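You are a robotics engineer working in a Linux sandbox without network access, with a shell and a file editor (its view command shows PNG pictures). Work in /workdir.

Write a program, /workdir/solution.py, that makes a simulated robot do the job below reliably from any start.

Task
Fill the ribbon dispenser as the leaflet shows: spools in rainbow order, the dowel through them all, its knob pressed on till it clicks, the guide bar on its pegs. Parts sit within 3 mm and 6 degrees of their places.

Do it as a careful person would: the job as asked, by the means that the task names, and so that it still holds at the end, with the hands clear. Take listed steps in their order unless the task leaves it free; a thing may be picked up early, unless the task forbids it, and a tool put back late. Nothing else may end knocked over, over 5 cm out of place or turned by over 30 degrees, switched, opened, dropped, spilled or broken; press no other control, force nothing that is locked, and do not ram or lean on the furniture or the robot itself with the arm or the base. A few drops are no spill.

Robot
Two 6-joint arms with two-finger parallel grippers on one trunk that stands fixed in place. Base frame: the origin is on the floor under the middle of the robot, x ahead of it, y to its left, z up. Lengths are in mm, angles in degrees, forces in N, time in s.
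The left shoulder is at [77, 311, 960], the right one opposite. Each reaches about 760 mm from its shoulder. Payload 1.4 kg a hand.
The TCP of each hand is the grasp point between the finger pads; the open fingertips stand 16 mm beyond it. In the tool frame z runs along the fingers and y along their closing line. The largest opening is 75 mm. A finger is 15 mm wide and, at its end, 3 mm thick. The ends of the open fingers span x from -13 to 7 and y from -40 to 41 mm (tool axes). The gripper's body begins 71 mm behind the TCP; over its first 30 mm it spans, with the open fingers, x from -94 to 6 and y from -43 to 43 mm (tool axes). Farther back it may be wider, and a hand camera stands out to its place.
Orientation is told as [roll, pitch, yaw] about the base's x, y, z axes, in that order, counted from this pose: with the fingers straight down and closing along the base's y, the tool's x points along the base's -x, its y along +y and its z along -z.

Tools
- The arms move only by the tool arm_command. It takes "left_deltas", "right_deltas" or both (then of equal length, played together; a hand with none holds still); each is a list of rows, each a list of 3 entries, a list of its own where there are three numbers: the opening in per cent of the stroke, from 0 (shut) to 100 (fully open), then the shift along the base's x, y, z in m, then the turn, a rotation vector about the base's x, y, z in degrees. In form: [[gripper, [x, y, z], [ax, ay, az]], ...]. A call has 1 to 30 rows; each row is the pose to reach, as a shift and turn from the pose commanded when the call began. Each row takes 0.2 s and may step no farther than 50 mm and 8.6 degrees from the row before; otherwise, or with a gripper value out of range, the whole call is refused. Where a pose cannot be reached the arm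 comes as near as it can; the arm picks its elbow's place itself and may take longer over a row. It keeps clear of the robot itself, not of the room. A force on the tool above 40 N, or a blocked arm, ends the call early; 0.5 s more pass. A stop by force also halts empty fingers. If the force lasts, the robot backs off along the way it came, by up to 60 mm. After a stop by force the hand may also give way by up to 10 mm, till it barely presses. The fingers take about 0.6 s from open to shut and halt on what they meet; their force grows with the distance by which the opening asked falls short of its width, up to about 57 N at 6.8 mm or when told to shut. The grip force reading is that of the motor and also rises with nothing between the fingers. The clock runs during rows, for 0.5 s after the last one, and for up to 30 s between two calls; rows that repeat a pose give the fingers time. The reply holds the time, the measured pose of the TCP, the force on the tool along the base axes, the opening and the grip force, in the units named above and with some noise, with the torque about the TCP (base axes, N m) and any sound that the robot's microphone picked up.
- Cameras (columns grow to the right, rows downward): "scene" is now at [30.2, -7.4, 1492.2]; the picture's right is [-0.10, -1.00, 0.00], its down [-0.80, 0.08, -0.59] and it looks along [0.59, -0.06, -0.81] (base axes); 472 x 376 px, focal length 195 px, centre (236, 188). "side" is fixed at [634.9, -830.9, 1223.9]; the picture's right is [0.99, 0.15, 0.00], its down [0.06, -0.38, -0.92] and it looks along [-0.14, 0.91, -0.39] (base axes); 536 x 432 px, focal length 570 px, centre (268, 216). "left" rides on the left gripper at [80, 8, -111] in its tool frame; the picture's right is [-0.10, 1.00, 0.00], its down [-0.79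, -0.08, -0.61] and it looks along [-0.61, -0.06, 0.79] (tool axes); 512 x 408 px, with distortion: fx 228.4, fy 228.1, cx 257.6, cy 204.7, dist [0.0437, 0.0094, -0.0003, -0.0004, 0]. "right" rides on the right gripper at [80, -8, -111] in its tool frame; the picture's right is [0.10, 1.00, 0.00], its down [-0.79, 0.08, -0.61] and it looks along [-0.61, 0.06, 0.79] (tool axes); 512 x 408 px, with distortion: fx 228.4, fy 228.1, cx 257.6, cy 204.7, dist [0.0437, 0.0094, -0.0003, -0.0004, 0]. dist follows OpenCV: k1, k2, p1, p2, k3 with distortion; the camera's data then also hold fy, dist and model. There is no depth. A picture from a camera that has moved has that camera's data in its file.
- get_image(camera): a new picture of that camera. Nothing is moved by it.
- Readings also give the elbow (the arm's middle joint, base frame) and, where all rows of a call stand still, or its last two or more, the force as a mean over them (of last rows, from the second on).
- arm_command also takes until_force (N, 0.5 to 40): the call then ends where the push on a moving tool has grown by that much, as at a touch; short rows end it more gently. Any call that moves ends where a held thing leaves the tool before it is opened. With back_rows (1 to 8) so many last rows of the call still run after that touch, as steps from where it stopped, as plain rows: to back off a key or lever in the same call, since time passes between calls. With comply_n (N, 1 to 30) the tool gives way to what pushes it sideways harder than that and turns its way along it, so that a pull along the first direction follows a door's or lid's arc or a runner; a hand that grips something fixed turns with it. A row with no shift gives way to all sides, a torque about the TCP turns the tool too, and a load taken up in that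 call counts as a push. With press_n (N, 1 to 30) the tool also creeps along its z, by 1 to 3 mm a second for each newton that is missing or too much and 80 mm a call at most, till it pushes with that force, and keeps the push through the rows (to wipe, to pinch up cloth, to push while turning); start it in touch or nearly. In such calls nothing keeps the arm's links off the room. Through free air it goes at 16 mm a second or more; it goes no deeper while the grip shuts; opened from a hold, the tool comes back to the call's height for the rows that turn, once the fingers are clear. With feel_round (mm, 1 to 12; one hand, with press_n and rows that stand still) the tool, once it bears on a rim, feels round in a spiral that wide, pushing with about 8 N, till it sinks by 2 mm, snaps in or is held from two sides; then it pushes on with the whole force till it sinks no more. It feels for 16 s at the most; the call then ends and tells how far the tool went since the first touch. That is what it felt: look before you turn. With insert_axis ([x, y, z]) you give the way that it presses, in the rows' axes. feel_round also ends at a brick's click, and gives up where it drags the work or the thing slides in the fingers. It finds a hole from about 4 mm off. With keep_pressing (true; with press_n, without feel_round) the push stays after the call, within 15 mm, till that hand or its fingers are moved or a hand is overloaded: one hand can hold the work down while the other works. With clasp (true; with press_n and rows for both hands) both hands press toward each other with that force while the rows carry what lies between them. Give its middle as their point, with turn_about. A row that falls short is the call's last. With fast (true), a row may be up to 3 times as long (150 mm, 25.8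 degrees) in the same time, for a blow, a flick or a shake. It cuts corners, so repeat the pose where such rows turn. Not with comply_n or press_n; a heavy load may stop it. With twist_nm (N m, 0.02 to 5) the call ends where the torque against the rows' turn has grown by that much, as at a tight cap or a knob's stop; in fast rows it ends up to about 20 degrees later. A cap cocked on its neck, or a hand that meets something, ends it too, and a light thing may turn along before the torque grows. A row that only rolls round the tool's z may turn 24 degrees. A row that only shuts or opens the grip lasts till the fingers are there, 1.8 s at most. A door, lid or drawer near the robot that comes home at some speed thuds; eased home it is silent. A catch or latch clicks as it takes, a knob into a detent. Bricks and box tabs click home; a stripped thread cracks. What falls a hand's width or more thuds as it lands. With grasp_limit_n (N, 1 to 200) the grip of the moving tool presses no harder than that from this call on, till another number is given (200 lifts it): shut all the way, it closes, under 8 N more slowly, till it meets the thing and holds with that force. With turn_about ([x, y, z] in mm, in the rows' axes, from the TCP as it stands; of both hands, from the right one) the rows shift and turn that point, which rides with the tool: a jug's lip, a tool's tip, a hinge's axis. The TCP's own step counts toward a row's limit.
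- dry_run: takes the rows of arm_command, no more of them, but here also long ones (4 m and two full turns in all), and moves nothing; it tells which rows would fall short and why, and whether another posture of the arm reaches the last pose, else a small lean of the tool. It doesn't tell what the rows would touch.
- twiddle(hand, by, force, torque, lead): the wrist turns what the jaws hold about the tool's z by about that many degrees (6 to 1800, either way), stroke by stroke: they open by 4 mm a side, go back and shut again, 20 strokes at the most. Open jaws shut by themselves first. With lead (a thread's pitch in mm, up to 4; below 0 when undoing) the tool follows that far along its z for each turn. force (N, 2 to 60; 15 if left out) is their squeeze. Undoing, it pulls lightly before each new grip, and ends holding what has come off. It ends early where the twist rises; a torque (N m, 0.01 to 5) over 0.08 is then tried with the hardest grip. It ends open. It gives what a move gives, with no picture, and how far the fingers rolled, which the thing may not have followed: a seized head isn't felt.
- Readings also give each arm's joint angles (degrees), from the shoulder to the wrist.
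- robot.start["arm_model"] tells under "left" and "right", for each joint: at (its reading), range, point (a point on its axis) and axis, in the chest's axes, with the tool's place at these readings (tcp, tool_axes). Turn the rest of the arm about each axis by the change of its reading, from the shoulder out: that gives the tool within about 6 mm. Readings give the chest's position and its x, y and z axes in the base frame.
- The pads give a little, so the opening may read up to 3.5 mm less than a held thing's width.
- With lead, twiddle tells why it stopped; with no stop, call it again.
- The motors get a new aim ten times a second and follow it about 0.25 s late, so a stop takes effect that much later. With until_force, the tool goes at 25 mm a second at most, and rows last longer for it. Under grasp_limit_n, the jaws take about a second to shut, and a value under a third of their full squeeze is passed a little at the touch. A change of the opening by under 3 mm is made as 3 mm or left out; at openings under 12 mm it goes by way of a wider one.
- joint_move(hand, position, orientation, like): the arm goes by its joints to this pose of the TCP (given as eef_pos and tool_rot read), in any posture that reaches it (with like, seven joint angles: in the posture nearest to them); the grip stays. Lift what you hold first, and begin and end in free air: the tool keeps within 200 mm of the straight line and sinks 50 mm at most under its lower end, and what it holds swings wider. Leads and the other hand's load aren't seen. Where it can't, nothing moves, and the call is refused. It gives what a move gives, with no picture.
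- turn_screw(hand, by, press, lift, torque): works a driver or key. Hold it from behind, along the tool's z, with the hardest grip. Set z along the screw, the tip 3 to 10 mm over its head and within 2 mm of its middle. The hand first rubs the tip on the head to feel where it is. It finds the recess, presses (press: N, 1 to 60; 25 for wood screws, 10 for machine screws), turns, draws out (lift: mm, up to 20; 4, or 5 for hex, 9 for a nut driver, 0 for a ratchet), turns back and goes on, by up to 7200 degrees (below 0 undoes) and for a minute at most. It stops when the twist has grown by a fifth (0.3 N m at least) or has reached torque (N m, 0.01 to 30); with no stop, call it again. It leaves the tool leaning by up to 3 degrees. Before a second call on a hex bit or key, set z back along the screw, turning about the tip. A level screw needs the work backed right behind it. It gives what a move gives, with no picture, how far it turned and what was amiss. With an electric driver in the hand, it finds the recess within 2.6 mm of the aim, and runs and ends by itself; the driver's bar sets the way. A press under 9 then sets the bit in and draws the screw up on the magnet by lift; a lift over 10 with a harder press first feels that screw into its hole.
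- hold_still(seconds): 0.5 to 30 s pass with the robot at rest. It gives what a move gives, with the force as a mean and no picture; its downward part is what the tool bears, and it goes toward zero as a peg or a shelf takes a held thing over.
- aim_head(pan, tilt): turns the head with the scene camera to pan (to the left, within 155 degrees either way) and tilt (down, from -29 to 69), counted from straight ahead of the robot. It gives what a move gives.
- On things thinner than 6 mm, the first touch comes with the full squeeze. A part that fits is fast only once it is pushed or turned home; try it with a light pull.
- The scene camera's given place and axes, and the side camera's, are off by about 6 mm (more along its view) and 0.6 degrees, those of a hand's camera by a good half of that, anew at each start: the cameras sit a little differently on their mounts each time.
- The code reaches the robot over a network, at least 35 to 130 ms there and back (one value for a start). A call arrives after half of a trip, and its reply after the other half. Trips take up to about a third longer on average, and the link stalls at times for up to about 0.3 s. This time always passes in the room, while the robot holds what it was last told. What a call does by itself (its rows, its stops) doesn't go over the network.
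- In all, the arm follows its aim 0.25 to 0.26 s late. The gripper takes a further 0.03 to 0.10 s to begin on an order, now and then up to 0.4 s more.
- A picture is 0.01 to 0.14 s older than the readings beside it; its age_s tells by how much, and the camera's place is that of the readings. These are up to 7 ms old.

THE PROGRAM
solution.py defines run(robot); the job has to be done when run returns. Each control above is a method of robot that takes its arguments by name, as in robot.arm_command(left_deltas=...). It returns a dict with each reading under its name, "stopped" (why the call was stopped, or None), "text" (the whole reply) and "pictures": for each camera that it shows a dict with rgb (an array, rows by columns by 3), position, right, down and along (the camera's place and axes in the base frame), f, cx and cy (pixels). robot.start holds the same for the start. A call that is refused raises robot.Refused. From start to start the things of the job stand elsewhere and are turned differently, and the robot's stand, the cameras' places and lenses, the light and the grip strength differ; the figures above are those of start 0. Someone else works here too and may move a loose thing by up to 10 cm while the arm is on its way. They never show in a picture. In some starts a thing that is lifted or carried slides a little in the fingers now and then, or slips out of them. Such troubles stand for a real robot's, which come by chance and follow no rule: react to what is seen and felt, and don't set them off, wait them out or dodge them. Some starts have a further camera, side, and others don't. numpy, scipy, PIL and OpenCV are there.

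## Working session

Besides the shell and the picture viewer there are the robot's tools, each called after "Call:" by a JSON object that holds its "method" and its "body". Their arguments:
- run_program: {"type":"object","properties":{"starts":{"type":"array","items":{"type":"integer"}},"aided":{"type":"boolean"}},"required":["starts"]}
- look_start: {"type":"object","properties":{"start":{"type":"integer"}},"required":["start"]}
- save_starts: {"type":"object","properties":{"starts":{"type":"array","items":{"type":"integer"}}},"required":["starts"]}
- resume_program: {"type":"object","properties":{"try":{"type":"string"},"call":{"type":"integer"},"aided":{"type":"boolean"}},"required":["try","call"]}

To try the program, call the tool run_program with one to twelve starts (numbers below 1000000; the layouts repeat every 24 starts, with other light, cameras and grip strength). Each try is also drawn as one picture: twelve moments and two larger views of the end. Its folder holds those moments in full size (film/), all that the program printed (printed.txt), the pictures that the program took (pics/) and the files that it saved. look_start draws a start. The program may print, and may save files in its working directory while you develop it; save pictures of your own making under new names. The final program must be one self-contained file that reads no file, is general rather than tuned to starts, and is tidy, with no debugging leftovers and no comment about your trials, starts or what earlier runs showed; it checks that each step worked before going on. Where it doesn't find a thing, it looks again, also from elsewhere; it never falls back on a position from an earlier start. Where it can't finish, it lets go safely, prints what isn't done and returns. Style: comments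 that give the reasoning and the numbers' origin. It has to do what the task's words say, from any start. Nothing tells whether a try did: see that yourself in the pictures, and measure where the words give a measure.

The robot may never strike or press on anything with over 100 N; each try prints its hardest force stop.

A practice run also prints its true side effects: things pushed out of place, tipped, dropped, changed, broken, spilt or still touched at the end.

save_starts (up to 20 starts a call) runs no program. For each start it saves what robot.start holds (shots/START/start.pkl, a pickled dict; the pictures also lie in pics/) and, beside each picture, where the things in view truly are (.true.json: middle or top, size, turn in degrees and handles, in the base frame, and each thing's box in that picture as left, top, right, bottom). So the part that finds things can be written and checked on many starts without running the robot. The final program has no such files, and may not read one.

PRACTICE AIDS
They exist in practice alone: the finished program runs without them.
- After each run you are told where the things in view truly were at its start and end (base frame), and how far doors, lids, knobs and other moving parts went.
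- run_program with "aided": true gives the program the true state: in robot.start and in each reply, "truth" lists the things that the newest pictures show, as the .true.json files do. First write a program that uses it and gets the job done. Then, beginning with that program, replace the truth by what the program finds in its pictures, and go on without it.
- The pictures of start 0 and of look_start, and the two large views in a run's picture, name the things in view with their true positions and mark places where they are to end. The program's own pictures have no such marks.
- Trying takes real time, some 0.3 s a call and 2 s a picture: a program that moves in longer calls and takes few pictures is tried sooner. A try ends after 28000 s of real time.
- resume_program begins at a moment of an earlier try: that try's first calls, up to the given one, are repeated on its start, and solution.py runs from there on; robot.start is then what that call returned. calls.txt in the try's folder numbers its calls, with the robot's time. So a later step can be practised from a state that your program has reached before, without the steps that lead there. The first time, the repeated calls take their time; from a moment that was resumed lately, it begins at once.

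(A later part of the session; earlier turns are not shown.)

```bash
cd /workdir; cat s/d_world.py
```

```text
# ---------------------------------------------------------------------------------------- world

# The ways in which a part can lie: a turn from its own frame, its middle's height over the table,
# how unsure that height and its tilt are, and the headings worth trying.
LIES = {'cradle': [((0, 0, 0), 0, 0.05, 0.02, range(0, 360, 30))],
        'spool': [((0, 0, 0), 34, 0.7, 0.7, range(0, 180, 30)), ((0, 0, 0), 29, 4, 3, range(0, 180, 30)), ((0, 90, 0), 11.1, 2, 3, [0])],
        'bar': [((0, 0, 0), 10, 0.2, 0.2, range(0, 180, 20)), ((90, 0, 0), 8, 0.5, 0.5, range(0, 360, 20))],
        'dowel': [((0, 0, 0), 19, 1.5, 0.5, range(0, 360, 15)), ((0, -2, 0), 11, 1.5, 1, range(0, 360, 15))],
        'knob': [((0, 90, 0), 10, 0.3, 0.5, [0]), ((0, -90, 0), 10, 0.3, 0.5, [0]), ((0, 0, 0), 11, 0.5, 1, range(0, 360, 45))]}
# The paint that gives a part away, and the least and most of it (mm2) that one view shows.
MARKS = {'cradle': ('white', 1200, 22000), 'bar': ('pink', 600, 7000), 'dowel': ('teal', 120, 900), 'knob': ('teal', 120, 900),
         **{colour: (colour, 250, 3500) for colour in RAINBOW}}
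# An arm's errors, with the spread expected of each. The task gives 2 to 6 degrees for the whole arm
# and some 3 mm for a camera, more along its view. Sag is in degrees per N m; the slack of a joint
# follows its last direction ('slack') or its load ('hang'); 'drift' is what is left at one posture.
ARM_ERRORS = {'offset': [2.5] * 6, 'foot': [5, 5, 5, 0.7, 0.7, 0.01], 'sag': [0.01, 0.08, 0.3, 0.6, 1, 1],
              'slack': [0.15, 0.05, 0.08, 0.08, 0.1, 0.1], 'hang': [0.01, 0.01, 0.05, 0.15, 0.15, 0.15],
              'mount': [2, 2, 5, 0.5, 0.5, 0.5], 'drift': [0.08] * 6}


def kind(name):
    return 'spool' if name in RAINBOW else name


def spread(mm, degrees):
    return np.diag(np.r_[np.broadcast_to(mm, 3), np.broadcast_to(degrees, 3)] ** 2.0)


def along(T, covariance):
    """A pose's covariance, from the base's axes to its own."""
    axes = np.kron(np.eye(2), T[:3, :3])
    return axes.T @ covariance @ axes


class Sighting:
    """A part's pose in a camera's frame, the information that the picture holds on it (in the part's
    own axes), the share of its edges that were found, and how many were looked for."""

    def __init__(self, place, information, pull, share, count):
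        self.place, self.information, self.pull, self.share, self.count = place, information, pull, share, count


class World:
    """A Kalman filter over both arms' errors and the poses of all parts."""

    def __init__(self, tools):
        blocks = [(hand, error) for hand in SIDE for error in ARM_ERRORS] + list(SHAPES)
        self.at = {block: slice(6 * i, 6 * i + 6) for i, block in enumerate(blocks)}
        self.x = np.zeros(6 * len(blocks))
        self.P = np.diag(np.r_[np.ravel(list(ARM_ERRORS.values()) * 2), np.zeros(6 * len(SHAPES))] ** 2)
        self.q = {hand: joints_at(hand, tools[hand]) for hand in SIDE}
        self.way = {hand: np.zeros(6) for hand in SIDE}  # which way each joint last went, -1 to 1
        self.opening = {hand: STROKE for hand in SIDE}
        self.casts = {hand: [] for hand in SIDE}
        self.parts = {}  # name: (what it rides on: 'table', 'cradle' or a hand, its pose there before corrections)
        self.beds = {}  # name: the pose of its holder or rest, once the part has left it
        self.bedded = set()
        self.misses = dict.fromkeys(SHAPES, 0)  # pictures in a row that should have shown the part and did not
        self.random = np.random.default_rng(0)

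    # Where things are.

    def joint_errors(self, hand, q, way, x):
        offset, sag, slack, hang, drift = (x[..., self.at[hand, name]] for name in ('offset', 'sag', 'slack', 'hang', 'drift'))
        loads = joint_loads(hand, q)
        return offset + sag * loads + slack * way + hang * np.tanh(loads / 0.05) + drift

    def foot(self, hand, x):
        return shift(FOOT[hand]) @ twist(x[..., self.at[hand, 'foot']]) @ shift(-FOOT[hand])

    def tool(self, hand, x=None, q=None):
        """Where the tool truly is, now or at the readings q."""
        x, q = self.x if x is None else x, self.q[hand] if q is None else q
        return self.foot(hand, x) @ tool_at(hand, q + self.joint_errors(hand, q, self.way[hand], x))

    def readings_for(self, hand, T, way=0):
        """The joint readings at which the tool truly has the pose T."""
        q = true = joints_at(hand, inv(self.foot(hand, self.x)) @ T)
        for _ in range(2):
            q = true - self.joint_errors(hand, q, way, self.x)
        return q

    def lens(self, hand, x=None):
        """The camera's pose in the tool's frame."""
        return LENS[hand] @ twist((self.x if x is None else x)[..., self.at[hand, 'mount']])

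    def camera(self, hand, x=None):
        return self.tool(hand, x) @ self.lens(hand, x)

    def pose(self, name, x=None):
        if name == 'table':
            return np.eye(4)
        if name in SIDE:
            return self.tool(name, x)
        carrier, place = self.parts[name]
        return self.pose(carrier, x) @ place @ twist((self.x if x is None else x)[..., self.at[name]])

    def between(self, one, two):
        return inv(self.pose(one)) @ self.pose(two)

    def carrier(self, name):
        return self.parts[name][0] if name in self.parts else None

    def load(self, hand):
        return next((name for name in self.parts if self.carrier(name) == hand), None)

    def gripper(self, hand):
        return gripper_shape(round(self.opening[hand]))

    def scene(self):
        scene = {name: (SHAPES[name], self.pose(name)) for name in self.parts if self.knows(name)}
        scene.update({name + ' bed': (BEDS[name], T) for name, T in self.beds.items()})
        scene.update({name + ' bed': (BEDS[name], self.pose(name)) for name in self.bedded})
        scene.update({hand: (self.gripper(hand), self.tool(hand)) for hand in SIDE}, platform=(PLATFORM, np.eye(4)))
        return scene

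    # What happens to them.

    def put(self, name, carrier, T, covariance):
        """From now on the part rides on the carrier, and starts from the pose T (base frame)."""
        if name in self.bedded and carrier != 'table':
            self.beds[name] = self.pose(name)
        self.bedded.discard(name)
        at = self.at[name]
        self.x[at], self.P[at], self.P[:, at] = 0, 0, 0
        self.parts[name], self.misses[name] = (carrier, inv(self.pose(carrier)) @ T), 0
        self.add_doubt(name, covariance)

    def add_doubt(self, name, covariance):
        # A round part's turn about its own axis can't be seen and doesn't matter.
        free = np.array([1, 1, 1, name in ('cradle', 'bar'), 1, 1], float)
        self.P[self.at[name], self.at[name]] += covariance * np.outer(free, free)

    def nudge(self, name, mm, degrees):
        """The part may have moved by so much; on the table or between two pads it can only slide and spin."""
        if self.carrier(name) == 'table':
            self.add_doubt(name, along(self.pose(name), spread([mm, mm, 0], [0, 0, degrees])))
        elif self.carrier(name) in SIDE:
            self.add_doubt(name, along(self.parts[name][1], spread([mm, mm / 20, mm], [degrees / 20, degrees, degrees / 20])))
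        else:
            self.add_doubt(name, spread(mm, degrees))

    def knows(self, name):
        return name in self.parts and self.misses[name] < 2

    def lose(self, name):
        """The part is not where it was thought to be. That place is kept as a hint for the search."""
        if name != 'cradle':
            self.put(name, 'table', self.pose(name), spread(30, 30))
        self.misses[name] = 2

    def arm_moved(self, hand, q, way):
        """What was learnt of the drift fades as the joints go on: half of it in some 10 degrees."""
        at, kept = self.at[hand, 'drift'], np.exp(-norm(q - self.q[hand]) / 30 - np.abs(way - self.way[hand]) / 8)
        self.x[at] *= kept
        self.P[at] *= kept[:, None]
        self.P[:, at] *= kept
        self.P[at, at] += np.diag((1 - kept ** 2) * np.square(ARM_ERRORS['drift']))
        self.q[hand], self.way[hand] = q, way

    # Learning from a picture.

    def linearise(self, place):
        """A pose that is given as a function of the state, and how the state moves it along its own axes."""
        places = place(self.x + np.vstack([np.zeros_like(self.x), 1e-4 * np.eye(len(self.x))]))
        return places[0], twist_of(inv(places[0]) @ places[1:]).T / 1e-4

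    def doubt(self, place):
        """The covariance of the position of such a pose."""
        J = self.linearise(place)[1][:3]
        return J @ self.P @ J.T

    def pin(self, place, within):
        """Learns that such a pose lies at the origin, to within so many mm along each axis."""
        now, J = self.linearise(place)
        J = now[:3, :3] @ J[:3]
        gain = self.P @ J.T @ np.linalg.inv(J @ self.P @ J.T + np.diag(np.square(within)))
        kept = np.eye(len(self.x)) - gain @ J
        self.x, self.P = self.x - gain @ now[:3, 3], kept @ self.P @ kept.T + gain * np.square(within) @ gain.T

    def in_camera(self, hand, name):
        return self.linearise(lambda x: inv(self.camera(hand, x)) @ self.pose(name, x))

    def learn(self, hand, name, sighting):
        """The iterated Kalman update. Returns the new state and covariance, and the surprise (chi square)."""
        before, place = self.x, sighting.place
        # However many edges agree, the model and the lens are only good to this much.
        far, size = norm(place[:3, 3]), np.ptp(SHAPES[name].corners, axis=0).max() if name in SHAPES else 75
        floor, ray = spread(0.1 + 0.0005 * far, (5 + 0.03 * far) / size), np.r_[unit(inv(place)[:3, 3]), 0, 0, 0]
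        capped = np.linalg.inv(np.eye(6) + sighting.information @ (floor + np.outer(ray, ray) * (0.2 * far / size) ** 2))
        information, pull = capped @ sighting.information, capped @ sighting.pull
        for _ in range(4):
            now, J = self.in_camera(hand, name)
            off = twist_of(inv(place) @ now) + J @ (before - self.x)
            gain = np.linalg.inv(np.eye(6) + information @ J @ self.P @ J.T)
            force = pull + information @ off
            change = self.P @ J.T @ gain @ force
            settled, self.x = np.abs(before - change - self.x).max() < 0.05, before - change
            if settled:
                break
        surprise = force @ np.linalg.solve(information + 1e-3 * np.eye(6), gain @ force)
        covariance = self.P - self.P @ J.T @ gain @ information @ J @ self.P
        after, self.x = self.x, before
        return after, (covariance + covariance.T) / 2, surprise

    def fit(self, picture, place, prior, points, targets, normals, width, biases):
        """Moves a pose, within its prior (mean, covariance), till its edge points lie on their targets.
        Each column of `biases` is an error that the edges may share, in pixels."""
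        mean, stiffness = prior[0], np.linalg.inv(prior[1] + 1e-6 * np.eye(6))
        for last in (False, False, False, True):
            offs = [((picture.project(apply(place, points + d)) - targets) * normals).sum(1) for d in (0, *0.01 * np.eye(3))]
            slope = (np.transpose(offs[1:]) - offs[0][:, None]) / 0.01
            rows = np.c_[slope, np.radians(np.cross(points, slope))]
            weight = 1 / (1 + (offs[0] / width) ** 2) / 0.4 ** 2  # an edge is found to 0.4 pixels
            shared = biases.T * weight
            weighted = rows.T * weight - (shared @ rows).T @ np.linalg.solve(shared @ biases + np.eye(len(shared)), shared)
            information, pull = weighted @ rows, weighted @ offs[0]
            if last:
                return place, information, pull, offs[0]
            place = place @ twist(-np.linalg.solve(information + stiffness, pull + stiffness @ twist_of(inv(mean) @ place)))

    def scene_as_if(self, hand, name, place):
        """The camera's pose and the scene, with the state bent as little as puts the part at that place."""
        before = self.x
        self.x = self.learn(hand, name, Sighting(place, 1e4 * np.eye(6), np.zeros(6), 0, 0))[0]
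        camera, scene = self.camera(hand), self.scene()
        self.x = before
        scene[name] = (SHAPES[name], camera @ place)
        return camera, scene

    def probes(self, picture, name, camera, scene):
        """The part's edge points that the picture should show between two different paints: the points,
        their directions, the two paints, and for a silhouette the side on which the part ends."""
        place = inv(camera) @ scene[name][1]
        points, directions = SHAPES[name].outline(inv(place)[:3, 3])
        uv, normal = picture.across(apply(place, points), directions @ place[:3, :3].T)
        # Edges on the table are left out: the shadow there makes a part look larger.
        keep = np.flatnonzero(picture.sees(apply(place, points)) & (apply(scene[name][1], points)[:, 2] > TABLE_Z + 2))
        keep = keep[np.unique(np.c_[uv[keep] // 2, np.abs(normal[keep, 0]) > 0.7], axis=0, return_index=True)[1]]
        points, directions, uv, normal = points[keep], directions[keep], uv[keep], normal[keep]
        if not len(keep):
            return points, directions, keep, keep, keep
        rays = picture.rays(np.vstack([uv + pixels * normal for pixels in (-1.6, -0.4, 0.4, 1.6)])) @ camera[:3, :3].T
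        depth, paint, owner = (values.reshape(4, -1) for values in cast(camera[:3, 3], rays, scene))
        steps = norm(np.diff(CHROMA[paint], axis=0))
        keep = (steps[[0, 2]].max(0) < 0.35 * steps[1]) & (paint != PAINT['black']).all(0)
        keep &= (depth[1:3].min(0) > norm(apply(place, points)) - 4) & (owner[1:3] == name).any(0)
        outward = np.where((owner[1] != owner[2]), np.where(owner[1] == name, 1, -1), np.trunc(np.clip((depth[2] - depth[1]) / 4, -1, 1)))
        return points[keep], directions[keep], paint[1, keep], paint[2, keep], outward[keep]

    def sight(self, picture, name, place, prior):
        """Fits the part's edges, starting from a place that is right to a few pixels."""
        for reach in (4, 2):
            points, directions, before, after, outward = self.probes(picture, name, *self.scene_as_if(picture.hand, name, place))
            if len(points) < 10:
                return Sighting(place, np.zeros((6, 6)), np.zeros(6), 0, len(points))
            # A strong colour bleeds into a weak one and a bright part into its ground, by some 0.2 pixels;
            # and the part may be 0.1 mm stouter or slimmer than its model.
            biases = np.c_[0.2 * np.sign(norm(CHROMA[before]) - norm(CHROMA[after])), 0.15 * outward,
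                           0.1 * outward * picture.matrix[0, 0] / apply(place, points)[:, 2]]
            for reach in (reach, reach - 0.5):
                uv, normal = picture.across(apply(place, points), directions @ place[:3, :3].T)
                offset, found = picture.paint_edges(uv, normal, before, after, reach)
                place, information, pull, offs = self.fit(picture, place, prior, points[found], (uv + offset[:, None] * normal)[found],
                                                          normal[found], reach / 3, biases[found])
        return Sighting(place, information, pull, (np.abs(offs) < 0.9).sum() / len(points), len(points))

    def match_colours(self, picture, name, place, covariance, scene, rounds=(400, 150, 150, 100)):
        """Draws places from a prior, ever nearer to those where the part's colours and the mat around it
        fit the picture. Returns the best place and its misfit."""
        camera = scene[name][1] @ inv(place)
        box = picture.project(apply(place, SHAPES[name].corners))
        pitch = max(1.0, np.sqrt(np.prod(np.minimum(np.ptp(box, axis=0), 300) + 12) / 2000))
        uv = picture.grid(pitch, box.min(0) - 6, box.max(0) + 6)
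        if uv.size < 50:
            return place, 1
        rays = picture.rays(uv)
        depth, paint, owner = cast(camera[:3, 3], rays @ camera[:3, :3].T, {key: scene[key] for key in scene if key not in SIDE})
        own = np.isin(owner, [key for key in scene if name in (key, self.carrier(key))])
        near = cv2.dilate(own.reshape(uv.shape[:2]).astype(np.uint8), np.ones((2 * int(4 / pitch) + 3,) * 2)).ravel() > 0
        if own.sum() < 10:
            return place, 1
        depth = np.where(own, depth, np.median(depth[own]))
        # The lens blurs neighbouring paints into each other, so there the colour is less certain.
        crisp = CHROMA[paint].reshape(*uv.shape[:2], 2)
        mixed, squares = (cv2.GaussianBlur(values, (0, 0), max(1.1 / pitch, 0.5)).reshape(-1, 2) for values in (crisp, crisp ** 2))
        room = 0.4 * np.sqrt(np.abs(squares - mixed ** 2).sum(1))
        groups = [own & (paint == p) for p in np.unique(paint[own])] + [near & ~own]
        picked = np.concatenate([self.random.choice(np.flatnonzero(group), int(np.clip(250 * group.sum() / near.sum(), 10, 70)))
                                 for group in groups if group.sum() > 3])
        points = apply(inv(place), rays[picked] * depth[picked, None])
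        root, best, width = np.linalg.cholesky(covariance + 1e-6 * np.eye(6)), np.zeros((1, 6)), 1.2
        for count in rounds:
            draws = np.vstack([best, best[self.random.integers(len(best), size=count)] + width * self.random.normal(size=(count, 6))])
            misfit = picture.misfit(picture.project(apply(place @ twist(draws @ root.T), points)), mixed[picked], room[picked]).mean(1)
            order = np.argsort(misfit + 0.002 * norm(draws) ** 2)
            best, width = draws[order[:6]], width / 2.7
        return place @ twist(root @ best[0]), misfit[order[0]]

    def expected(self, hand, name):
        """The part's place in the camera's frame and its covariance, with room for a nudge."""
        place, J = self.in_camera(hand, name)
        return place, J @ self.P @ J.T + spread(0.5, 60 / np.ptp(SHAPES[name].corners, axis=0).max())

    def accept(self, hand, name, sighting):
        x, P, surprise = self.learn(hand, name, sighting)
        if surprise > 25:
            self.nudge(name, 3, 3)
            x, P, surprise = self.learn(hand, name, sighting)
        self.x, self.P = x, P

    def follow(self, picture, name):
        """Looks for a part about where it should be."""
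        place, covariance = prior = self.expected(picture.hand, name)
        corners = SHAPES[name].corners
        if picture.sees(apply(place, corners)).sum() < 3 or norm(place[:3, 3]) > 750:
            return Sighting(place, None, None, 0, 0)
        draws = twist(self.random.multivariate_normal(np.zeros(6), covariance, 20))
        if np.median(norm(picture.project(apply(place @ draws, corners)) - picture.project(apply(place, corners)))) > 2.5:
            place = self.match_colours(picture, name, place, covariance, self.scene())[0]
        return self.sight(picture, name, place, prior)

    def fork(self):
        world = copy.copy(self)
        for field in ('x', 'P', 'q', 'opening', 'parts', 'beds', 'bedded', 'misses'):
            setattr(world, field, getattr(self, field).copy())
        return world

    def follow_further(self, picture, name, poor):
        """The part fits poorly where it should be. Has it been pushed, or has it slid in the fingers?"""
        world = self.fork()
        world.nudge(name, 6, 8)
        sighting = world.follow(picture, name)
        if sighting.count < 14 or sighting.share <= max(poor.share + 0.12, 0.5):
            return poor
        self.P = world.P
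        return sighting

    def suppose(self, name, lie, T):
        """A copy of the world in which the part lies in that way, near T or anywhere else on the table."""
        world = self.fork()
        mm, degrees = LIES[kind(name)][lie][2:4]
        world.put(name, 'table', T, along(T, spread([150, 150, mm], [degrees, degrees, 30])))
        if lie == 0 and name in BEDS and name not in self.beds:
            world.bedded.add(name)
        return world

    def guesses(self, picture, name, lies):
        """The part laid on each patch of its paint, in each way: misfit, lie, place and its covariance."""
        (paint, least, most), camera = MARKS[name], self.camera(picture.hand)
        own = [name, *([name + ' bed'] if name in self.bedded else [])]
        others = {key: value for key, value in self.scene().items() if key not in own and self.carrier(key) != name}
        for middle, area in zip(*picture.blobs(paint)):
            sight = picture.rays(middle)[0]
            ray = camera[:3, :3] @ sight
            far = (TABLE_Z + 20 - camera[2, 3]) / min(ray[2], -1e-3)
            if not (0 < far < 650 and ray[2] < -0.35 and least < area * (far / picture.matrix[0, 0]) ** 2 * sight[2] ** 3 < most):
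                continue
            rays = picture.rays(middle + 3 * np.array([[0, 0], [1, 1], [1, -1], [-1, 1], [-1, -1]])) @ camera[:3, :3].T
            _, seen, owner = cast(camera[:3, 3], rays, others)
            if ((seen == PAINT[paint]) & (owner != 'knob')).sum() > 2 or area < 20:
                continue
            for lie in lies:
                rotation, height, _, _, headings = LIES[kind(name)][lie]
                where = camera[:3, 3] + ray * (TABLE_Z + max(height, 10) - camera[2, 3]) / ray[2]
                T = turn(rotation, [*where[:2], TABLE_Z + height])
                world = self.suppose(name, lie, T)
                near = {key: value for key, value in others.items() if norm(value[1][:3, 3] - where) < 90 and key != 'knob'}
                group = {key: (shape, inv(T) @ place) for key, (shape, place) in world.scene().items() if key not in others}
                # What the patch tells: the part is about on its ray, and has about the heading tried.
                spin = np.outer(Z, Z) / (0.6 * (headings[-1] - headings[len(headings) - 2]) + 0.1) ** 2
                told = np.block([[(np.eye(3) - np.outer(ray, ray)) / {'cradle': 25, 'bar': 20, 'spool': 9}.get(kind(name), 3) ** 2, 0 * spin], [0 * spin, spin]])
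                doubt = np.linalg.inv(np.linalg.inv(along(inv(T), world.expected(picture.hand, name)[1])) + told)
                for heading in headings:
                    T = pose(turn(heading * Z)[:3, :3] @ turn(rotation)[:3, :3], T[:3, 3])
                    scene = {key: (shape, T @ place) for key, (shape, place) in group.items()}
                    place, misfit = self.match_colours(picture, name, inv(camera) @ T, along(T, doubt), {**near, **scene}, (80, 40))
                    yield misfit + 0.03 * lie, lie, T, place, along(T, doubt)

    def discover(self, picture, name, lies):
        """Looks for a part anywhere on the table."""
        best, score = None, 0.6
        for misfit, lie, T, place, doubt in sorted(self.guesses(picture, name, lies), key=lambda guess: guess[0])[:3]:
            if misfit > 0.6:
                break
            world = self.suppose(name, lie, T)
            for share in (0.5, 0.1):
                scene = world.scene_as_if(picture.hand, name, place)[1]
                place, misfit = self.match_colours(picture, name, place, share * doubt, scene, (150, 100, 80))
            sighting = world.sight(picture, name, place, world.expected(picture.hand, name))
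            if misfit < 0.33 and sighting.count >= {'knob': 14, 'spool': 25}.get(kind(name), 50) and sighting.share > 0.6 and sighting.share + 0.4 - misfit > score:
                best, score = (world, sighting), sighting.share + 0.4 - misfit
        if best:
            vars(self).update(vars(best[0]))
            self.accept(picture.hand, name, best[1])
            # From afar the dowel's head passes for the knob.
            if name == 'dowel' and self.knows('knob') and norm(self.between('dowel', 'knob')[:3, 3]) < 20:
                self.lose('knob')
        return bool(best)

    def fit_fingers(self, picture):
        """The outline of the open fingers tells how the camera sits on the hand."""
        a, b = FINGER_OUTLINE[:-1], FINGER_OUTLINE[1:]
        points = np.vstack([a + (b - a) * t for t in (0.2, 0.5, 0.8)]) + self.opening[picture.hand] / 2 * Y
        points, directions = np.vstack([points, points * [1, -1, 1]]), np.tile(unit(b - a), (3, 1))
        directions = np.vstack([directions, directions * [-1, 1, -1]])
        place, J = self.in_camera(picture.hand, picture.hand)
        prior = place, J @ self.P @ J.T + spread(0.3, 0.2)
        for reach in (10, 6, 3, 2):
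            uv, normal = picture.across(apply(place, points), directions @ place[:3, :3].T)
            offset, found = picture.finger_edges(uv, normal, reach)
            place, information, pull, offs = self.fit(picture, place, prior, points[found], (uv + offset[:, None] * normal)[found],
                                                      normal[found], reach / 3, np.zeros((found.sum(), 1)))
        if (np.abs(offs) < 0.9).sum() > 0.75 * len(points):
            # The outline's own errors are the same in every picture, so each counts for little.
            self.x, self.P, _ = self.learn(picture.hand, picture.hand, Sighting(place, information / 4, pull / 4, 1, len(offs)))
            return True
        return False

    def develop(self, picture):
        """Marks what the gripper hides, and takes the camera's colour cast from its black."""
        hand, uv = picture.hand, picture.grid(3)
        lens = self.lens(hand)
        seen = cast(lens[:3, 3] + 2000 * Z, picture.rays(uv) @ lens[:3, :3].T, {hand: (self.gripper(hand), shift(2000 * Z))})[2]
        gripper = (seen == hand).reshape(uv.shape[:2]).astype(np.uint8)
        inner, outer = (change(gripper, np.ones((size, size))).repeat(3, 0).repeat(3, 1)[:picture.size[1], :picture.size[0]] > 0
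                        for change, size in ((cv2.erode, 3), (cv2.dilate, 9)))
        black = np.median(picture.rgb[inner], 0) + 0.5
        self.casts[hand].append(black / black.mean())
        picture.balance(GRIPPER_TINT / np.mean(self.casts[hand], 0), black.mean(), inner, outer)

    def study(self, picture, wanted=()):
        """Learns all that a picture shows, and returns the names of the parts that it was sure of.
        Those that are wanted are also looked for in the ways in which a fallen part may lie."""
        hand, seen = picture.hand, set()
        if not self.load(hand) and self.opening[hand] > 30:
            self.fit_fingers(picture)
        self.develop(picture)
        for name in filter(self.knows, SHAPES):
            self.nudge(name, 0.05, 0.03)
            sighting = self.follow(picture, name)
            if sighting.count >= 14 and sighting.share < 0.7 and (name in wanted or self.carrier(name) in SIDE):
                sighting = self.follow_further(picture, name, sighting)
            if sighting.count >= 14 and sighting.share > 0.5:
                self.accept(hand, name, sighting)
                self.misses[name] = 0
                seen.add(name)
            elif sighting.count >= 25 and sighting.share < 0.35 and self.carrier(name) == 'table':
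                self.misses[name] += 1
        for name in SHAPES:
            if name not in seen and (name in wanted or self.misses[name] or name not in self.parts):
                if self.discover(picture, name, range(len(LIES[kind(name)]) if name in wanted else 1)):
                    seen.add(name)
        return seen
```

```bash
cd /workdir; cat s/a_base.py x/all2.py x/dev.py build.py rp.py ed.py v.py
```

```text
"""Fill the ribbon dispenser: six spools, the dowel, its knob and the guide bar.

The arms' readings are off by millimetres and degrees, while the fits are about a millimetre wide.
So the program matches solid models of the parts to the hand cameras' pictures, and one Kalman
filter holds the places of the parts together with the errors of both arms. Every move is planned
in that filter's frame, and every step is looked at before the next begins.

Lengths are in mm and angles in degrees; a pose is a 4 x 4 matrix, and most functions take stacks.
"""
import copy
import functools
import itertools

import cv2
import numpy as np
from scipy.linalg import expm, logm
from scipy.spatial import ConvexHull
from scipy.spatial.transform import Rotation

X, Y, Z = np.eye(3)
TABLE_Z = 740.0


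class Failed(Exception):
    """A step did not work; the message says what was seen or felt."""


# ---------------------------------------------------------------------------------------- poses

def norm(v):
    return np.linalg.norm(v, axis=-1)


def unit(v):
    return np.asarray(v, float) / (norm(v)[..., None] + 1e-12)


def pose(rotation=np.eye(3), place=(0, 0, 0)):
    place = np.asarray(place, float)
    T = np.zeros(np.broadcast_shapes(rotation.shape[:-2], place.shape[:-1]) + (4, 4))
    T[..., :3, :3], T[..., :3, 3], T[..., 3, 3] = rotation, place, 1
    return T


def shift(place):
    return pose(place=place)


def turn(vector, place=(0, 0, 0)):
    """The pose of a rotation vector."""
    vector = np.asarray(vector, float)
    matrix = Rotation.from_rotvec(vector.reshape(-1, 3), degrees=True).as_matrix()
    return pose(matrix.reshape(vector.shape + (3,)), place)


def turns(axis, angles):
    return turn(np.multiply.outer(np.asarray(angles, float), axis))


def turn_of(T):
    vector = Rotation.from_matrix(T[..., :3, :3].reshape(-1, 3, 3)).as_rotvec(degrees=True)
    return vector.reshape(T.shape[:-2] + (3,))


def twist(six):
    """The pose of six numbers: a shift and a rotation vector."""
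    return turn(six[..., 3:], six[..., :3])


def twist_of(T):
    return np.concatenate([T[..., :3, 3], turn_of(T)], -1)


def inv(T):
    back = np.swapaxes(T[..., :3, :3], -1, -2)
    return pose(back, -(back @ T[..., :3, 3:])[..., 0])


def apply(T, points):
    points = np.asarray(points, float)
    if points.ndim == 1:
        return T[..., :3, :3] @ points + T[..., :3, 3]
    return points @ np.swapaxes(T[..., :3, :3], -1, -2) + T[..., None, :3, 3]


def moved(T, by):
    """T shifted along the axes of the frame that it is given in."""
    return shift(by) @ T


def line(start, end, count):
    """Poses on the straight way from one pose to another."""
    return start @ twist(np.linspace(0, 1, count)[:, None] * twist_of(inv(start) @ end))


def arc(start, end, count):
    """Poses on the way from one pose to another about a fixed pivot."""
    motion = logm(inv(start) @ end).real
    return start @ np.array([expm(share * motion) for share in np.linspace(0, 1, count)])


def angle(a, b):
    return np.degrees(np.arccos(np.clip((unit(a) * unit(b)).sum(-1), -1, 1)))


# ----------------------------------------------------------------------------------------- arms
# The chain of robot.start["arm_model"] with all joints at zero, without its idle third joint.

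SIDE = {'left': 1.0, 'right': -1.0}
OTHER = {'left': 'right', 'right': 'left'}
FOOT = {hand: np.array([60, 300 * side, 960]) for hand, side in SIDE.items()}
JOINT_POINTS = np.array([[0, 0, 0], [20, 0, 0], [20, 0, 264], [-40, 0, 509], [-40, 0, 583], [-40, 0, 583.0]])
WRIST = np.array([-44, 0, -166.3])  # where the last two axes meet, in the tool frame
LOW = np.array([-148, -88, 16, -88, 2, -118.0])  # below 16 degrees the elbow is stretched straight
HIGH = np.array([173, 118, 175, 88, 178, 118.0])
FINGERS_DOWN = pose(np.diag([-1.0, 1.0, -1.0]))
# The hand cameras' given places and axes (right, down, along), in the tool frame.
LENS = {hand: turn(5.6 * side * Z, [80.3, 8 * side, -111.1]) @ turn(-37.75 * Y) @ turn(90 * Z) for hand, side in SIDE.items()}
# Friction holds each joint so many degrees behind its command (measured by moving to and fro).
LAG = np.array([0.22, 0.38, 0.25, 0.22, 0.3, 0.22])
# A joint's torque for each degree that it is held off its command (N m), from the readings under a push.
STIFFNESS = np.radians([80, 80, 80, 10, 10, 10])


def joint_axes(hand):
    return np.array([-SIDE[hand] * Z, Y, Y, Y, -SIDE[hand] * X, Y])


def links(hand, q):
    """How far each of the six links has moved from its place at zero."""
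    steps = turn(q[..., None] * joint_axes(hand))
    points = FOOT[hand] + JOINT_POINTS
    steps[..., :3, 3] = points - (steps[..., :3, :3] @ points[..., None])[..., 0]
    return np.stack(list(itertools.accumulate(np.moveaxis(steps, -3, 0), np.matmul)), -3)


def tool_at(hand, q):
    at_zero = turn(SIDE[hand] * 90 * X, FOOT[hand] + JOINT_POINTS[5]) @ shift(-WRIST)
    return links(hand, q)[..., 5, :, :] @ at_zero


def joint_places(hand, moves):
    return (moves[..., :3, :3] @ (FOOT[hand] + JOINT_POINTS)[..., None])[..., 0] + moves[..., :3, 3]


def joints_at(hand, T):
    """The joint angles for a pose, elbow up. Beyond its reach the elbow falls below its range."""
    side, x, z = SIDE[hand], T[..., :3, 0], T[..., :3, 2]
    wrist = apply(T, WRIST) - FOOT[hand]
    out = unit(wrist * [1, 1, 0])
    pitch = np.arctan2((z * out).sum(-1), z[..., 2]) % (2 * np.pi)
    far, high = (wrist * out).sum(-1) - 20 - 74 * np.sin(pitch), wrist[..., 2] - 74 * np.cos(pitch)
    upper, fore, crook, span = 264.0, np.hypot(245, 60), np.arctan2(60, 245), np.hypot(far, high)
    elbow = np.arccos(np.clip((span ** 2 - upper ** 2 - fore ** 2) / (2 * upper * fore), -1, 1))
    shoulder = np.arctan2(far, high) - np.arctan2(fore * np.sin(elbow), upper + fore * np.cos(elbow))
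    unrolled = out * np.cos(pitch)[..., None] - Z * np.sin(pitch)[..., None]
    q = np.degrees(np.stack([
        -side * np.arctan2(out[..., 1], out[..., 0]), shoulder, elbow + crook, pitch - shoulder - elbow - crook,
        np.arccos(np.clip(-side * (z * np.cross(Z, out)).sum(-1), -1, 1)),
        -side * np.arctan2((np.cross(unrolled, x) * z).sum(-1), (unrolled * x).sum(-1))], -1))
    q[..., 2] -= np.maximum(span - upper - fore, 0)
    return q


def leeway(q):
    """Degrees to the nearest joint limit. The elbow's count a third: near the stretch they are worth
    little reach. The wrist's last two axes fall in line at the ends of the fifth joint's range."""
    return (np.minimum(q - LOW, HIGH - q) * [1, 1, 0.33, 1, 0.5, 1]).min(-1)


def torques(hand, moves, point, force):
    """The torque on each joint (N m) of a force at a point."""
    axes = (moves[..., :3, :3] @ joint_axes(hand)[..., None])[..., 0]
    return (np.cross(point[..., None, :] - joint_places(hand, moves), force / 1000) * axes).sum(-1)


def joint_loads(hand, q):
    """Gravity's torque on each joint, from rough masses at the elbow, the wrist and the gripper."""
    moves = links(hand, q)
    places = joint_places(hand, moves)
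    gripper = apply(moves[..., 5, :, :], FOOT[hand] + JOINT_POINTS[5] + [9, -66 * SIDE[hand], 0])
    return sum(torques(hand, moves, place, -9.81 * kg * Z) * (np.arange(6) < joints)
               for place, kg, joints in ((places[..., 2, :], 1.3, 2), (places[..., 3, :], 1.15, 3), (gripper, 0.9, 6)))


def experiment(job,robot):
    w=job.world
    if not RESUME:
        job.begin()
        for n in RAINBOW: job.fit(n)
        job.stood=w.pose('cradle'); checkpoint(job,'spools')
    job.fit('dowel'); print('dowel',np.round(job.off_home('dowel'),1)); checkpoint(job,'dowel')
    job.fit('knob'); print('knob',np.round(job.off_home('knob'),1),twist_of(inv(job.stood)@w.pose('cradle')).round()); checkpoint(job,'knob')
    job.persist('back',lambda: job.swing(job.stood),lambda: job.near(job.stood))
    job.fit('bar'); print('bar',np.round(job.off_home('bar'),1),twist_of(inv(job.stood)@w.pose('cradle')).round())
    for h in SIDE: job.park(h)
import pickle,time,traceback,os,zlib,base64
np.set_printoptions(precision=2,suppress=True,linewidth=190)
NAMES={'dispenser cradle':'cradle','guide bar':'bar','end knob':'knob','spool dowel':'dowel',**{c+' satin spool':c for c in RAINBOW}}
class Logged:
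    def __init__(s,robot):
        s.r=robot; s.start=robot.start; s.Refused=robot.Refused; s.log=[]; s.n=0; s.clock=0; s.truth={}
    def __getattr__(s,n):
        def f(**kw):
            r=getattr(s.r,n)(**kw); s.n+=1; s.clock=r.get('clock',s.clock)
            s.truth.update({NAMES[t['name']]:t for t in r.get('truth',[]) if t['name'] in NAMES})
            s.log.append((s.n,n,kw,{k:v for k,v in r.items() if k!='pictures'})); 
            odd=[l for l in r['text'].split('\n') if l.strip() and not l.startswith(('clock','left','right','chest','head pan'))]
            odd=[l for l in odd if not l.startswith('stops so far')]+[l for l in r['text'].split('\n') if 'out of reach' in l]
            if n=='arm_command' and odd: note('  REPLY',odd)
            return r
        return f
LOG=[]; LOOKS=[]; STATE={}; T0=time.time()
def note(*a):
    R=STATE['robot']; LOG.append('%3d %5.0fs '%(R.n,R.clock)+' '.join(str(x) for x in a))
def world_state(w): return copy.deepcopy({k:v for k,v in vars(w).items()})
def checkpoint(job,tag):
    st={'world':world_state(job.world),'room':{k:v for k,v in vars(job.room).items() if k!='world'},'rig':{k:v for k,v in vars(job.rig).items() if k not in('world','robot','pictures','reply')},
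        'job':{k:v for k,v in vars(job).items() if k not in('world','rig','room','planner')},'n':STATE['robot'].n}
    pickle.dump(st,open(f'cp_{tag}.pkl','wb')); note('CHECKPOINT',tag)
def restore(robot,st):
    job=Job.__new__(Job); w=World.__new__(World); vars(w).update(st['world'])
    job.world=w; job.rig=Rig.__new__(Rig); vars(job.rig).update(st['rig'],world=w,robot=robot,pictures={},reply=robot.start)
    job.room=Room.__new__(Room); vars(job.room).update(st['room'],world=w); job.planner=Planner(job.room); vars(job).update(st['job']); robot.n=st['n']
    return job
_study=World.study; _accept=World.accept; ACC=[]
def accept(w,hand,name,s):
    ACC.append('%s %.2f/%d%s'%(name[:3],s.share,s.count,'' if (k:=w.learn(hand,name,s)[2])<15 else ' !%.0f'%k)); _accept(w,hand,name,s)
def study(w,p,wanted=()):
    ACC.clear(); raw=p.rgb.astype(np.uint8); t=time.time(); before=world_state(w); seen=_study(w,p,wanted)
    note('look#%d'%len(LOOKS),p.hand[0],wanted or '',', '.join(ACC),*['MISS '+n for n in wanted if n not in seen],*['m:%s%d'%(n,k) for n,k in w.misses.items() if k],'(%.1fs)'%(time.time()-t))
    LOOKS.append(dict(hand=p.hand,png=cv2.imencode('.png',raw)[1],matrix=p.matrix,dist=p.dist,before=before,after=world_state(w),wanted=wanted,truth=dict(STATE['robot'].truth),n=STATE['robot'].n)); return seen
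World.study=study; World.accept=accept
def traced(cls,name,after=None):
    f=getattr(cls,name)
    def g(s,*a,**k):
        if not after: note(name,*[x for x in a if isinstance(x,(str,int,float,list))])
        r=f(s,*a,**k)
        if after: note(name,*after(s,r,*a,**k))
        return r
    setattr(cls,name,g)
def terr(w,hand,T):
    e=twist_of(inv(T)@w.tool(hand)); return [hand[0],'err',(T[:3,:3]@e[:3]).round(1),'%.1f°'%norm(e[3:])]
for n in 'search inspect approach close_on let_go fetch park set_down swing take_head squeeze'.split(): traced(Job,n)
traced(Job,'slide',lambda s,r,hand,T,*a,**k: terr(s.world,hand,T)+['F',s.rig.force(hand)])
traced(Rig,'shake',lambda s,r,hand,q,*a,**k: [hand[0],'dq',(s.world.q[hand]-q).round(2),(tool_at(hand,s.world.q[hand])-tool_at(hand,q))[:3,3].round(1)])
traced(Rig,'set_grip',lambda s,r,hand,o,**k: [hand[0],o,'->',r])
traced(Job,'seat_for',lambda s,r,hand: [name:=s.world.load(hand),'held',twist_of(s.world.between(hand,name))[:3].round(1),'axis',s.world.between(hand,name)[:3,0].round(2),'seat',r[:3,3].round(0)])
_print=print
def print(*a): _print(*a); note('PRINT',*a)
def run(robot):
    robot=Logged(robot); STATE['robot']=robot; job=None
    try:
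        job=restore(robot,pickle.loads(zlib.decompress(base64.b85decode(RESUME)))) if RESUME else Job(robot)
        experiment(job,robot)
    except Exception: print(traceback.format_exc())
    finally:
        if job: checkpoint(job,'end')
        open('log.txt','w').write('\n'.join(LOG)+'\n'); pickle.dump(LOOKS,open('looks.pkl','wb')); pickle.dump(robot.log,open('log.pkl','wb')); pickle.dump(MOVES,open('moves.pkl','wb'))
        _print('real %.0fs, %d looks, %d calls'%(time.time()-T0,len(LOOKS),robot.n))
MOVES=[]; _command=Rig.command
def command(s,aims,ways,**k):
    r=_command(s,aims,ways,**k); w=s.world
    for h in ways:
        MOVES.append(dict(n=STATE['robot'].n,hand=h,cmd=joints_at(h,aims[h][-1]),rows=len(aims[h]),way=ways[h],q=w.q[h].copy(),load=w.load(h),held=w.between(h,w.load(h)) if w.load(h) else None,path=joints_at(h,aims[h])))
    return r
Rig.command=command
traced(Rig,'press',lambda s,r,rests,forces: ['%s F %.1f read %.1f off %.0f'%(h[0],norm(f),norm(s.force(h)),norm((s.aim[h]-tool_at(h,s.world.q[h]))[:3,3])) for h,f in forces.items()]+['out %.1f'%(-204-s.world.between('dowel','knob')[0,3])])
traced(Job,'wiggle',lambda s,r,hand,*a,**k: [hand[0],'short %.1f'%r,'F',s.rig.force(hand)])
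def fitstate(job,r,eye,name,point,*a):
    w=job.world; D=w.between('cradle',name); t=STATE['robot'].truth; out=[name,'out %.1f'%(D[0,3]-HOMES[name][0,3]),'org',(D[:3,3]-HOMES[name][:3,3])[1:].round(1),'tip',(apply(D,point)-HOMES[name][:3,3])[1:].round(1),'sd',np.sqrt(np.diag(job.doubt_in_cradle(name,point))).round(2),'cradle',w.pose('cradle')[:2,3].round(1)]
    if name in t and 'cradle' in t:
        C=turn(t['cradle']['yaw']*Z,[*t['cradle']['centre'][:2],740]); out+=['TRUE',(apply(inv(C),t[name]['centre'])-HOMES[name][:3,3]+(98*X if name=='dowel' else 0)).round(1)]
    return out
traced(Job,'watch',fitstate)
traced(Job,'viewpoint',lambda s,r,hand,pts,*a,**k: [hand[0],'worth %.2f'%r[1],'moves %.0f'%norm(r[0]-s.world.q[hand]),'eye',(apply(s.world.tool(hand,q=r[0]),LENS[hand][:3,3])-np.vstack(pts).mean(0))@s.world.pose('cradle')[:3,:3] if 'cradle' in s.world.parts else ''])
import glob,sys,zlib,base64
args=sys.argv[1:]; cp=[a for a in args if a.endswith('.pkl')]; extra=[a for a in args if a.endswith('.py')]
src=''.join(open(f).read() for f in sorted(glob.glob('/workdir/s/[a-y]_*.py')))
if extra:
    src+=''.join('\n\n'+open(f).read() for f in ['/workdir/x/dev.py']+extra)
    src+='\nRESUME=%r\n'%(base64.b85encode(zlib.compress(open(cp[0],'rb').read())) if cp else None)
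    if cp:
        import pickle; print('resume at call',pickle.load(open(cp[0],'rb'))['n'])
else: src+=open('/workdir/s/z_run.py').read()
open('/workdir/solution.py','w').write(src.rstrip('\n')+'\n'); compile(src,'solution.py','exec'); print(src.count('\n'),'lines')
"""replay of logged looks with the present code"""
from v import *
ACC=[]; _accept=World.accept
def accept(w,hand,name,s):
    ACC.append('%s %.2f/%d%s'%(name[:3],s.share,s.count,'' if (k:=w.learn(hand,name,s)[2])<8 else ' !%.0f'%k)); _accept(w,hand,name,s)
World.accept=accept
def replay(LL,first,last,each=None,prep=None):
    w,_=load(LL[first],'before')
    if prep: prep(w)
    for k in range(first,last+1):
        b,p=load(LL[k],'before')
        for h in SIDE:
            if np.abs(b.q[h]-w.q[h]).max()>1e-3 or np.abs(b.way[h]-w.way[h]).max()>1e-3: w.arm_moved(h,b.q[h],b.way[h])
            w.opening[h]=b.opening[h]
        if k>first:
            a=LL[k-1]['after']
            for n in b.parts:
                at=w.at[n]
                if n in a['parts'] and (a['parts'][n][0]!=b.parts[n][0] or not np.allclose(a['parts'][n][1],b.parts[n][1])):
                    w.put(n,b.parts[n][0],w.pose(b.parts[n][0])@b.between(b.parts[n][0],n),b.P[b.at[n],b.at[n]])
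                else:
                    d=b.P[b.at[n],b.at[n]]-a['P'][b.at[n],b.at[n]]
                    if np.trace(d)>0.1: w.P[at,at]+=d
        ACC.clear(); w.study(p,LL[k]['wanted'])
        if each: each(w,k,LL[k])
    return w
def tipline(w,k,L):
    D=w.between('cradle','dowel'); t=L['truth']['dowel']; f=t['foot_top_z']
    tip=apply(D,DOWEL_TIP*X)-BORE; axes=D[:3,:3]
    C=axes@w.doubt(lambda x: inv(w.pose('cradle', x)) @ w.pose('dowel', x) @ shift(DOWEL_TIP*X))@axes.T
    tz=(f[0]+11 if t['tilt']>=90 else f[1]-11)-777.2; hz=(f[1]-11 if t['tilt']>=90 else f[0]+11)-777.2
    print(k,L['hand'][0],'tip',tip.round(1),'sd',np.sqrt(np.diag(C)).round(1),'head z %.1f'%(D[2,3]-BORE[2]),'TRUE tip %.0f head %.0f tilt %d'%(tz,hz,t['tilt']),'|',', '.join(a for a in ACC if a[:3] in('dow','cra') or '!' in a))
def sub(f,*pairs):
    f='/workdir/'+f; s=open(f).read()
    for a,b in pairs:
        assert s.count(a)==1,(f,a,s.count(a)); s=s.replace(a,b)
    open(f,'w').write(s)
def between(f,a,b,new):
    f='/workdir/'+f; s=open(f).read(); assert s.count(a)==1,(a,s.count(a)); i=s.index(a); j=s.index(b,i+1) if b else len(s)
    open(f,'w').write(s[:i]+new+s[j:])
"""v.py run look,look,... [cols] [scale] : overlays of the logged looks"""
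from core import *
def looks(run): return pickle.load(open(glob.glob(f'runs/{run}*/looks.pkl')[0],'rb'))
def load(L,when='after'):
    w=World.__new__(World); vars(w).update(copy.deepcopy(L[when]))
    p=Picture(L['hand'],dict(rgb=cv2.imdecode(L['png'],1),f=1,cx=0,cy=0)); p.matrix,p.dist=L['matrix'],L['dist']
    return w,p
def overlay(L,S=2,when='after'):
    w,p=load(L,when); w.develop(p); return draw(w,p,S,False)
if __name__=='__main__':
    LL=looks(sys.argv[1]); ims=[]
    for k in sys.argv[2].split(','):
        raw=k.endswith('r'); k=int(k.rstrip('r'))
        im=cv2.resize(cv2.imdecode(LL[k]['png'],1)[...,::-1],None,fx=2,fy=2,interpolation=cv2.INTER_CUBIC) if raw else overlay(LL[k])
        if len(sys.argv)>5:
            x,y,s=map(int,sys.argv[5].split(',')); im=cv2.resize(im[2*y:2*y+int(1.6*s),2*x:2*x+2*s],(1024,816),interpolation=cv2.INTER_CUBIC)
        im=np.ascontiguousarray(im); cv2.putText(im,str(k),(8,36),0,1.2,(0,255,255),2); ims.append(im)
    mont(ims,'pics/g.png',int(sys.argv[3]) if len(sys.argv)>3 else 2,float(sys.argv[4]) if len(sys.argv)>4 else 1.5)
```

```bash
cd /workdir; ls runs/014_start18; grep -n -E "press|REPLY|squeeze|PRINT|take_head|set_grip" runs/014_start18/log.txt | sed -n 20,110p | cut -c1-230
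```

```text
calls.txt
cp_dowel.pkl
cp_end.pkl
cp_spools.pkl
film
film.png
log.pkl
log.txt
looks.pkl
moves.pkl
pics
printed.txt
solution.py
221:150   290s set_grip l 0 -> 20.2
240:167   332s set_grip l 30.2 -> 30.2
244:169   334s take_head [(array([[  1.  ,   0.  ,   0.  , -21.6 ],
255:177   353s set_grip l 0 -> 20.2
274:192   399s set_grip l 30.2 -> 30.2
276:194   401s PRINT dowel [1.1 0. ]
283:195   417s   REPLY ['right hand out of reach, approached as far as the arm can: row 3 (row 3: the arm would meet the other arm; short by 12.0 mm and 1.0 degrees)']
284:195   417s PRINT knob: the right hand was stopped (row 3 (row 3: the arm would meet the other arm; short by 12.0 mm and 1.0 degrees))
296:204   447s set_grip l 0 -> 15.1
304:211   462s set_grip l 23.1 -> 23.0
306:213   465s take_head [(array([[   0.97,    0.26,   -0.  , -124.61],
325:224   490s set_grip l 0 -> 20.5
329:229   498s set_grip l 30.5 -> 30.6
344:239   516s set_grip l 0 -> 20.9
359:252   540s take_head ['right'] [] 20.0
366:260   560s set_grip r 0 -> 20.5
417:310   692s set_grip r 30.5 -> 30.6
419:312   694s PRINT knob: the knob did not find the tip
430:320   721s set_grip l 28.5 -> 28.4
433:322   723s take_head [(array([[ 1.  ,  0.  ,  0.  , -1.92],
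444:329   738s set_grip l 0 -> 20.5
451:334   750s set_grip l 30.5 -> 30.6
459:340   768s PRINT knob: the knob lies otherwise than planned
470:346   782s set_grip l 0 -> 20.9
485:357   803s take_head ['right'] [] 20.0
497:370   838s set_grip r 0 -> 20.9
530:402   914s set_grip r 30.5 -> 30.6
532:404   916s PRINT knob: the knob did not find the tip
543:412   942s set_grip l 28.9 -> 28.8
546:414   945s take_head [(array([[ 1.  ,  0.  ,  0.  , -2.19],
557:421   959s set_grip l 0 -> 20.5
564:427   973s set_grip l 30.5 -> 30.6
575:438   995s set_grip l 0 -> 20.9
590:451  1023s take_head ['right'] [] 20.0
602:464  1055s set_grip r 0 -> 20.9
611:472  1069s squeeze left
612:473  1073s press l F 3.0 read 1.7 off 5 r F 3.0 read 2.4 off 17 out -0.7
613:474  1074s press l F 5.5 read 3.2 off 14 r F 5.5 read 3.3 off 34 out -2.4
614:475  1076s press l F 8.0 read 5.6 off 22 r F 8.0 read 6.5 off 50 out -4.2
615:476  1078s press l F 10.5 read 8.8 off 30 r F 10.5 read 9.2 off 67 out -5.9
616:477  1080s   REPLY ['stopped in row 5 (right hand): the arm was blocked (hand on something outside); the commanded pose is now the measured one']
617:477  1080s press l F 13.0 read 3.3 off 4 r F 13.0 read 2.0 off 2 out 1.6
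621:480  1084s set_grip r 30.9 -> 30.6
623:482  1086s PRINT knob: no click was heard
628:485  1093s PRINT knob: the left hand was held up 12 mm short
644:495  1110s take_head ['right'] [] 20.0
650:502  1136s   REPLY ['the right forearm leant on something, up to 34 N', 'hardest press of base, trunk or arm so far: 32 N']
651:503  1138s   REPLY ['the right forearm leant on something, up to 28 N', 'hardest press of base, trunk or arm so far: 32 N']
652:503  1138s PRINT knob: the right hand was held up 25 mm short
658:505  1152s   REPLY ['the right forearm leant on something, up to 16 N', 'hardest press of base, trunk or arm so far: 32 N']
659:506  1157s   REPLY ['hardest press of base, trunk or arm so far: 32 N']
660:507  1159s   REPLY ['hardest press of base, trunk or arm so far: 32 N']
662:509  1162s   REPLY ['hardest press of base, trunk or arm so far: 32 N']
664:510  1164s   REPLY ['hardest press of base, trunk or arm so far: 32 N']
667:511  1165s   REPLY ['hardest press of base, trunk or arm so far: 32 N']
668:511  1165s set_grip l 28.9 -> 28.8
669:512  1167s   REPLY ['hardest press of base, trunk or arm so far: 32 N']
671:513  1167s take_head [(array([[  1.  ,   0.09,  -0.  , -46.77],
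681:514  1172s   REPLY ['hardest press of base, trunk or arm so far: 32 N']
682:515  1175s   REPLY ['hardest press of base, trunk or arm so far: 32 N']
684:517  1177s   REPLY ['hardest press of base, trunk or arm so far: 32 N']
687:519  1180s   REPLY ['hardest press of base, trunk or arm so far: 32 N']
689:520  1181s   REPLY ['hardest press of base, trunk or arm so far: 32 N']
690:520  1181s set_grip l 0 -> 20.9
692:522  1184s   REPLY ['hardest press of base, trunk or arm so far: 32 N']
693:523  1184s   REPLY ['hardest press of base, trunk or arm so far: 32 N']
696:525  1186s   REPLY ['hardest press of base, trunk or arm so far: 32 N']
697:525  1186s set_grip l 30.9 -> 30.6
698:526  1188s   REPLY ['hardest press of base, trunk or arm so far: 32 N']
703:528  1192s   REPLY ['hardest press of base, trunk or arm so far: 32 N']
710:530  1198s   REPLY ['hardest press of base, trunk or arm so far: 32 N']
711:531  1201s   REPLY ['hardest press of base, trunk or arm so far: 32 N']
713:533  1204s   REPLY ['hardest press of base, trunk or arm so far: 32 N']
716:535  1207s   REPLY ['hardest press of base, trunk or arm so far: 32 N']
718:536  1208s   REPLY ['hardest press of base, trunk or arm so far: 32 N']
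719:536  1208s set_grip l 0 -> 20.9
720:537  1210s   REPLY ['hardest press of base, trunk or arm so far: 32 N']
723:538  1214s   REPLY ['hardest press of base, trunk or arm so far: 32 N']
724:539  1217s   REPLY ['hardest press of base, trunk or arm so far: 32 N']
726:541  1220s   REPLY ['hardest press of base, trunk or arm so far: 32 N']
730:543  1225s   REPLY ['hardest press of base, trunk or arm so far: 32 N']
731:544  1229s   REPLY ['hardest press of base, trunk or arm so far: 32 N']
732:545  1230s   REPLY ['hardest press of base, trunk or arm so far: 32 N']
736:547  1233s   REPLY ['hardest press of base, trunk or arm so far: 32 N']
742:549  1233s take_head ['right'] [] 20.0
745:550  1239s   REPLY ['hardest press of base, trunk or arm so far: 32 N']
747:552  1242s   REPLY ['hardest press of base, trunk or arm so far: 32 N']
750:554  1244s   REPLY ['hardest press of base, trunk or arm so far: 32 N']
752:555  1245s   REPLY ['hardest press of base, trunk or arm so far: 32 N']
753:555  1245s set_grip r 0 -> 20.5
756:558  1249s   REPLY ['hardest press of base, trunk or arm so far: 32 N']
```

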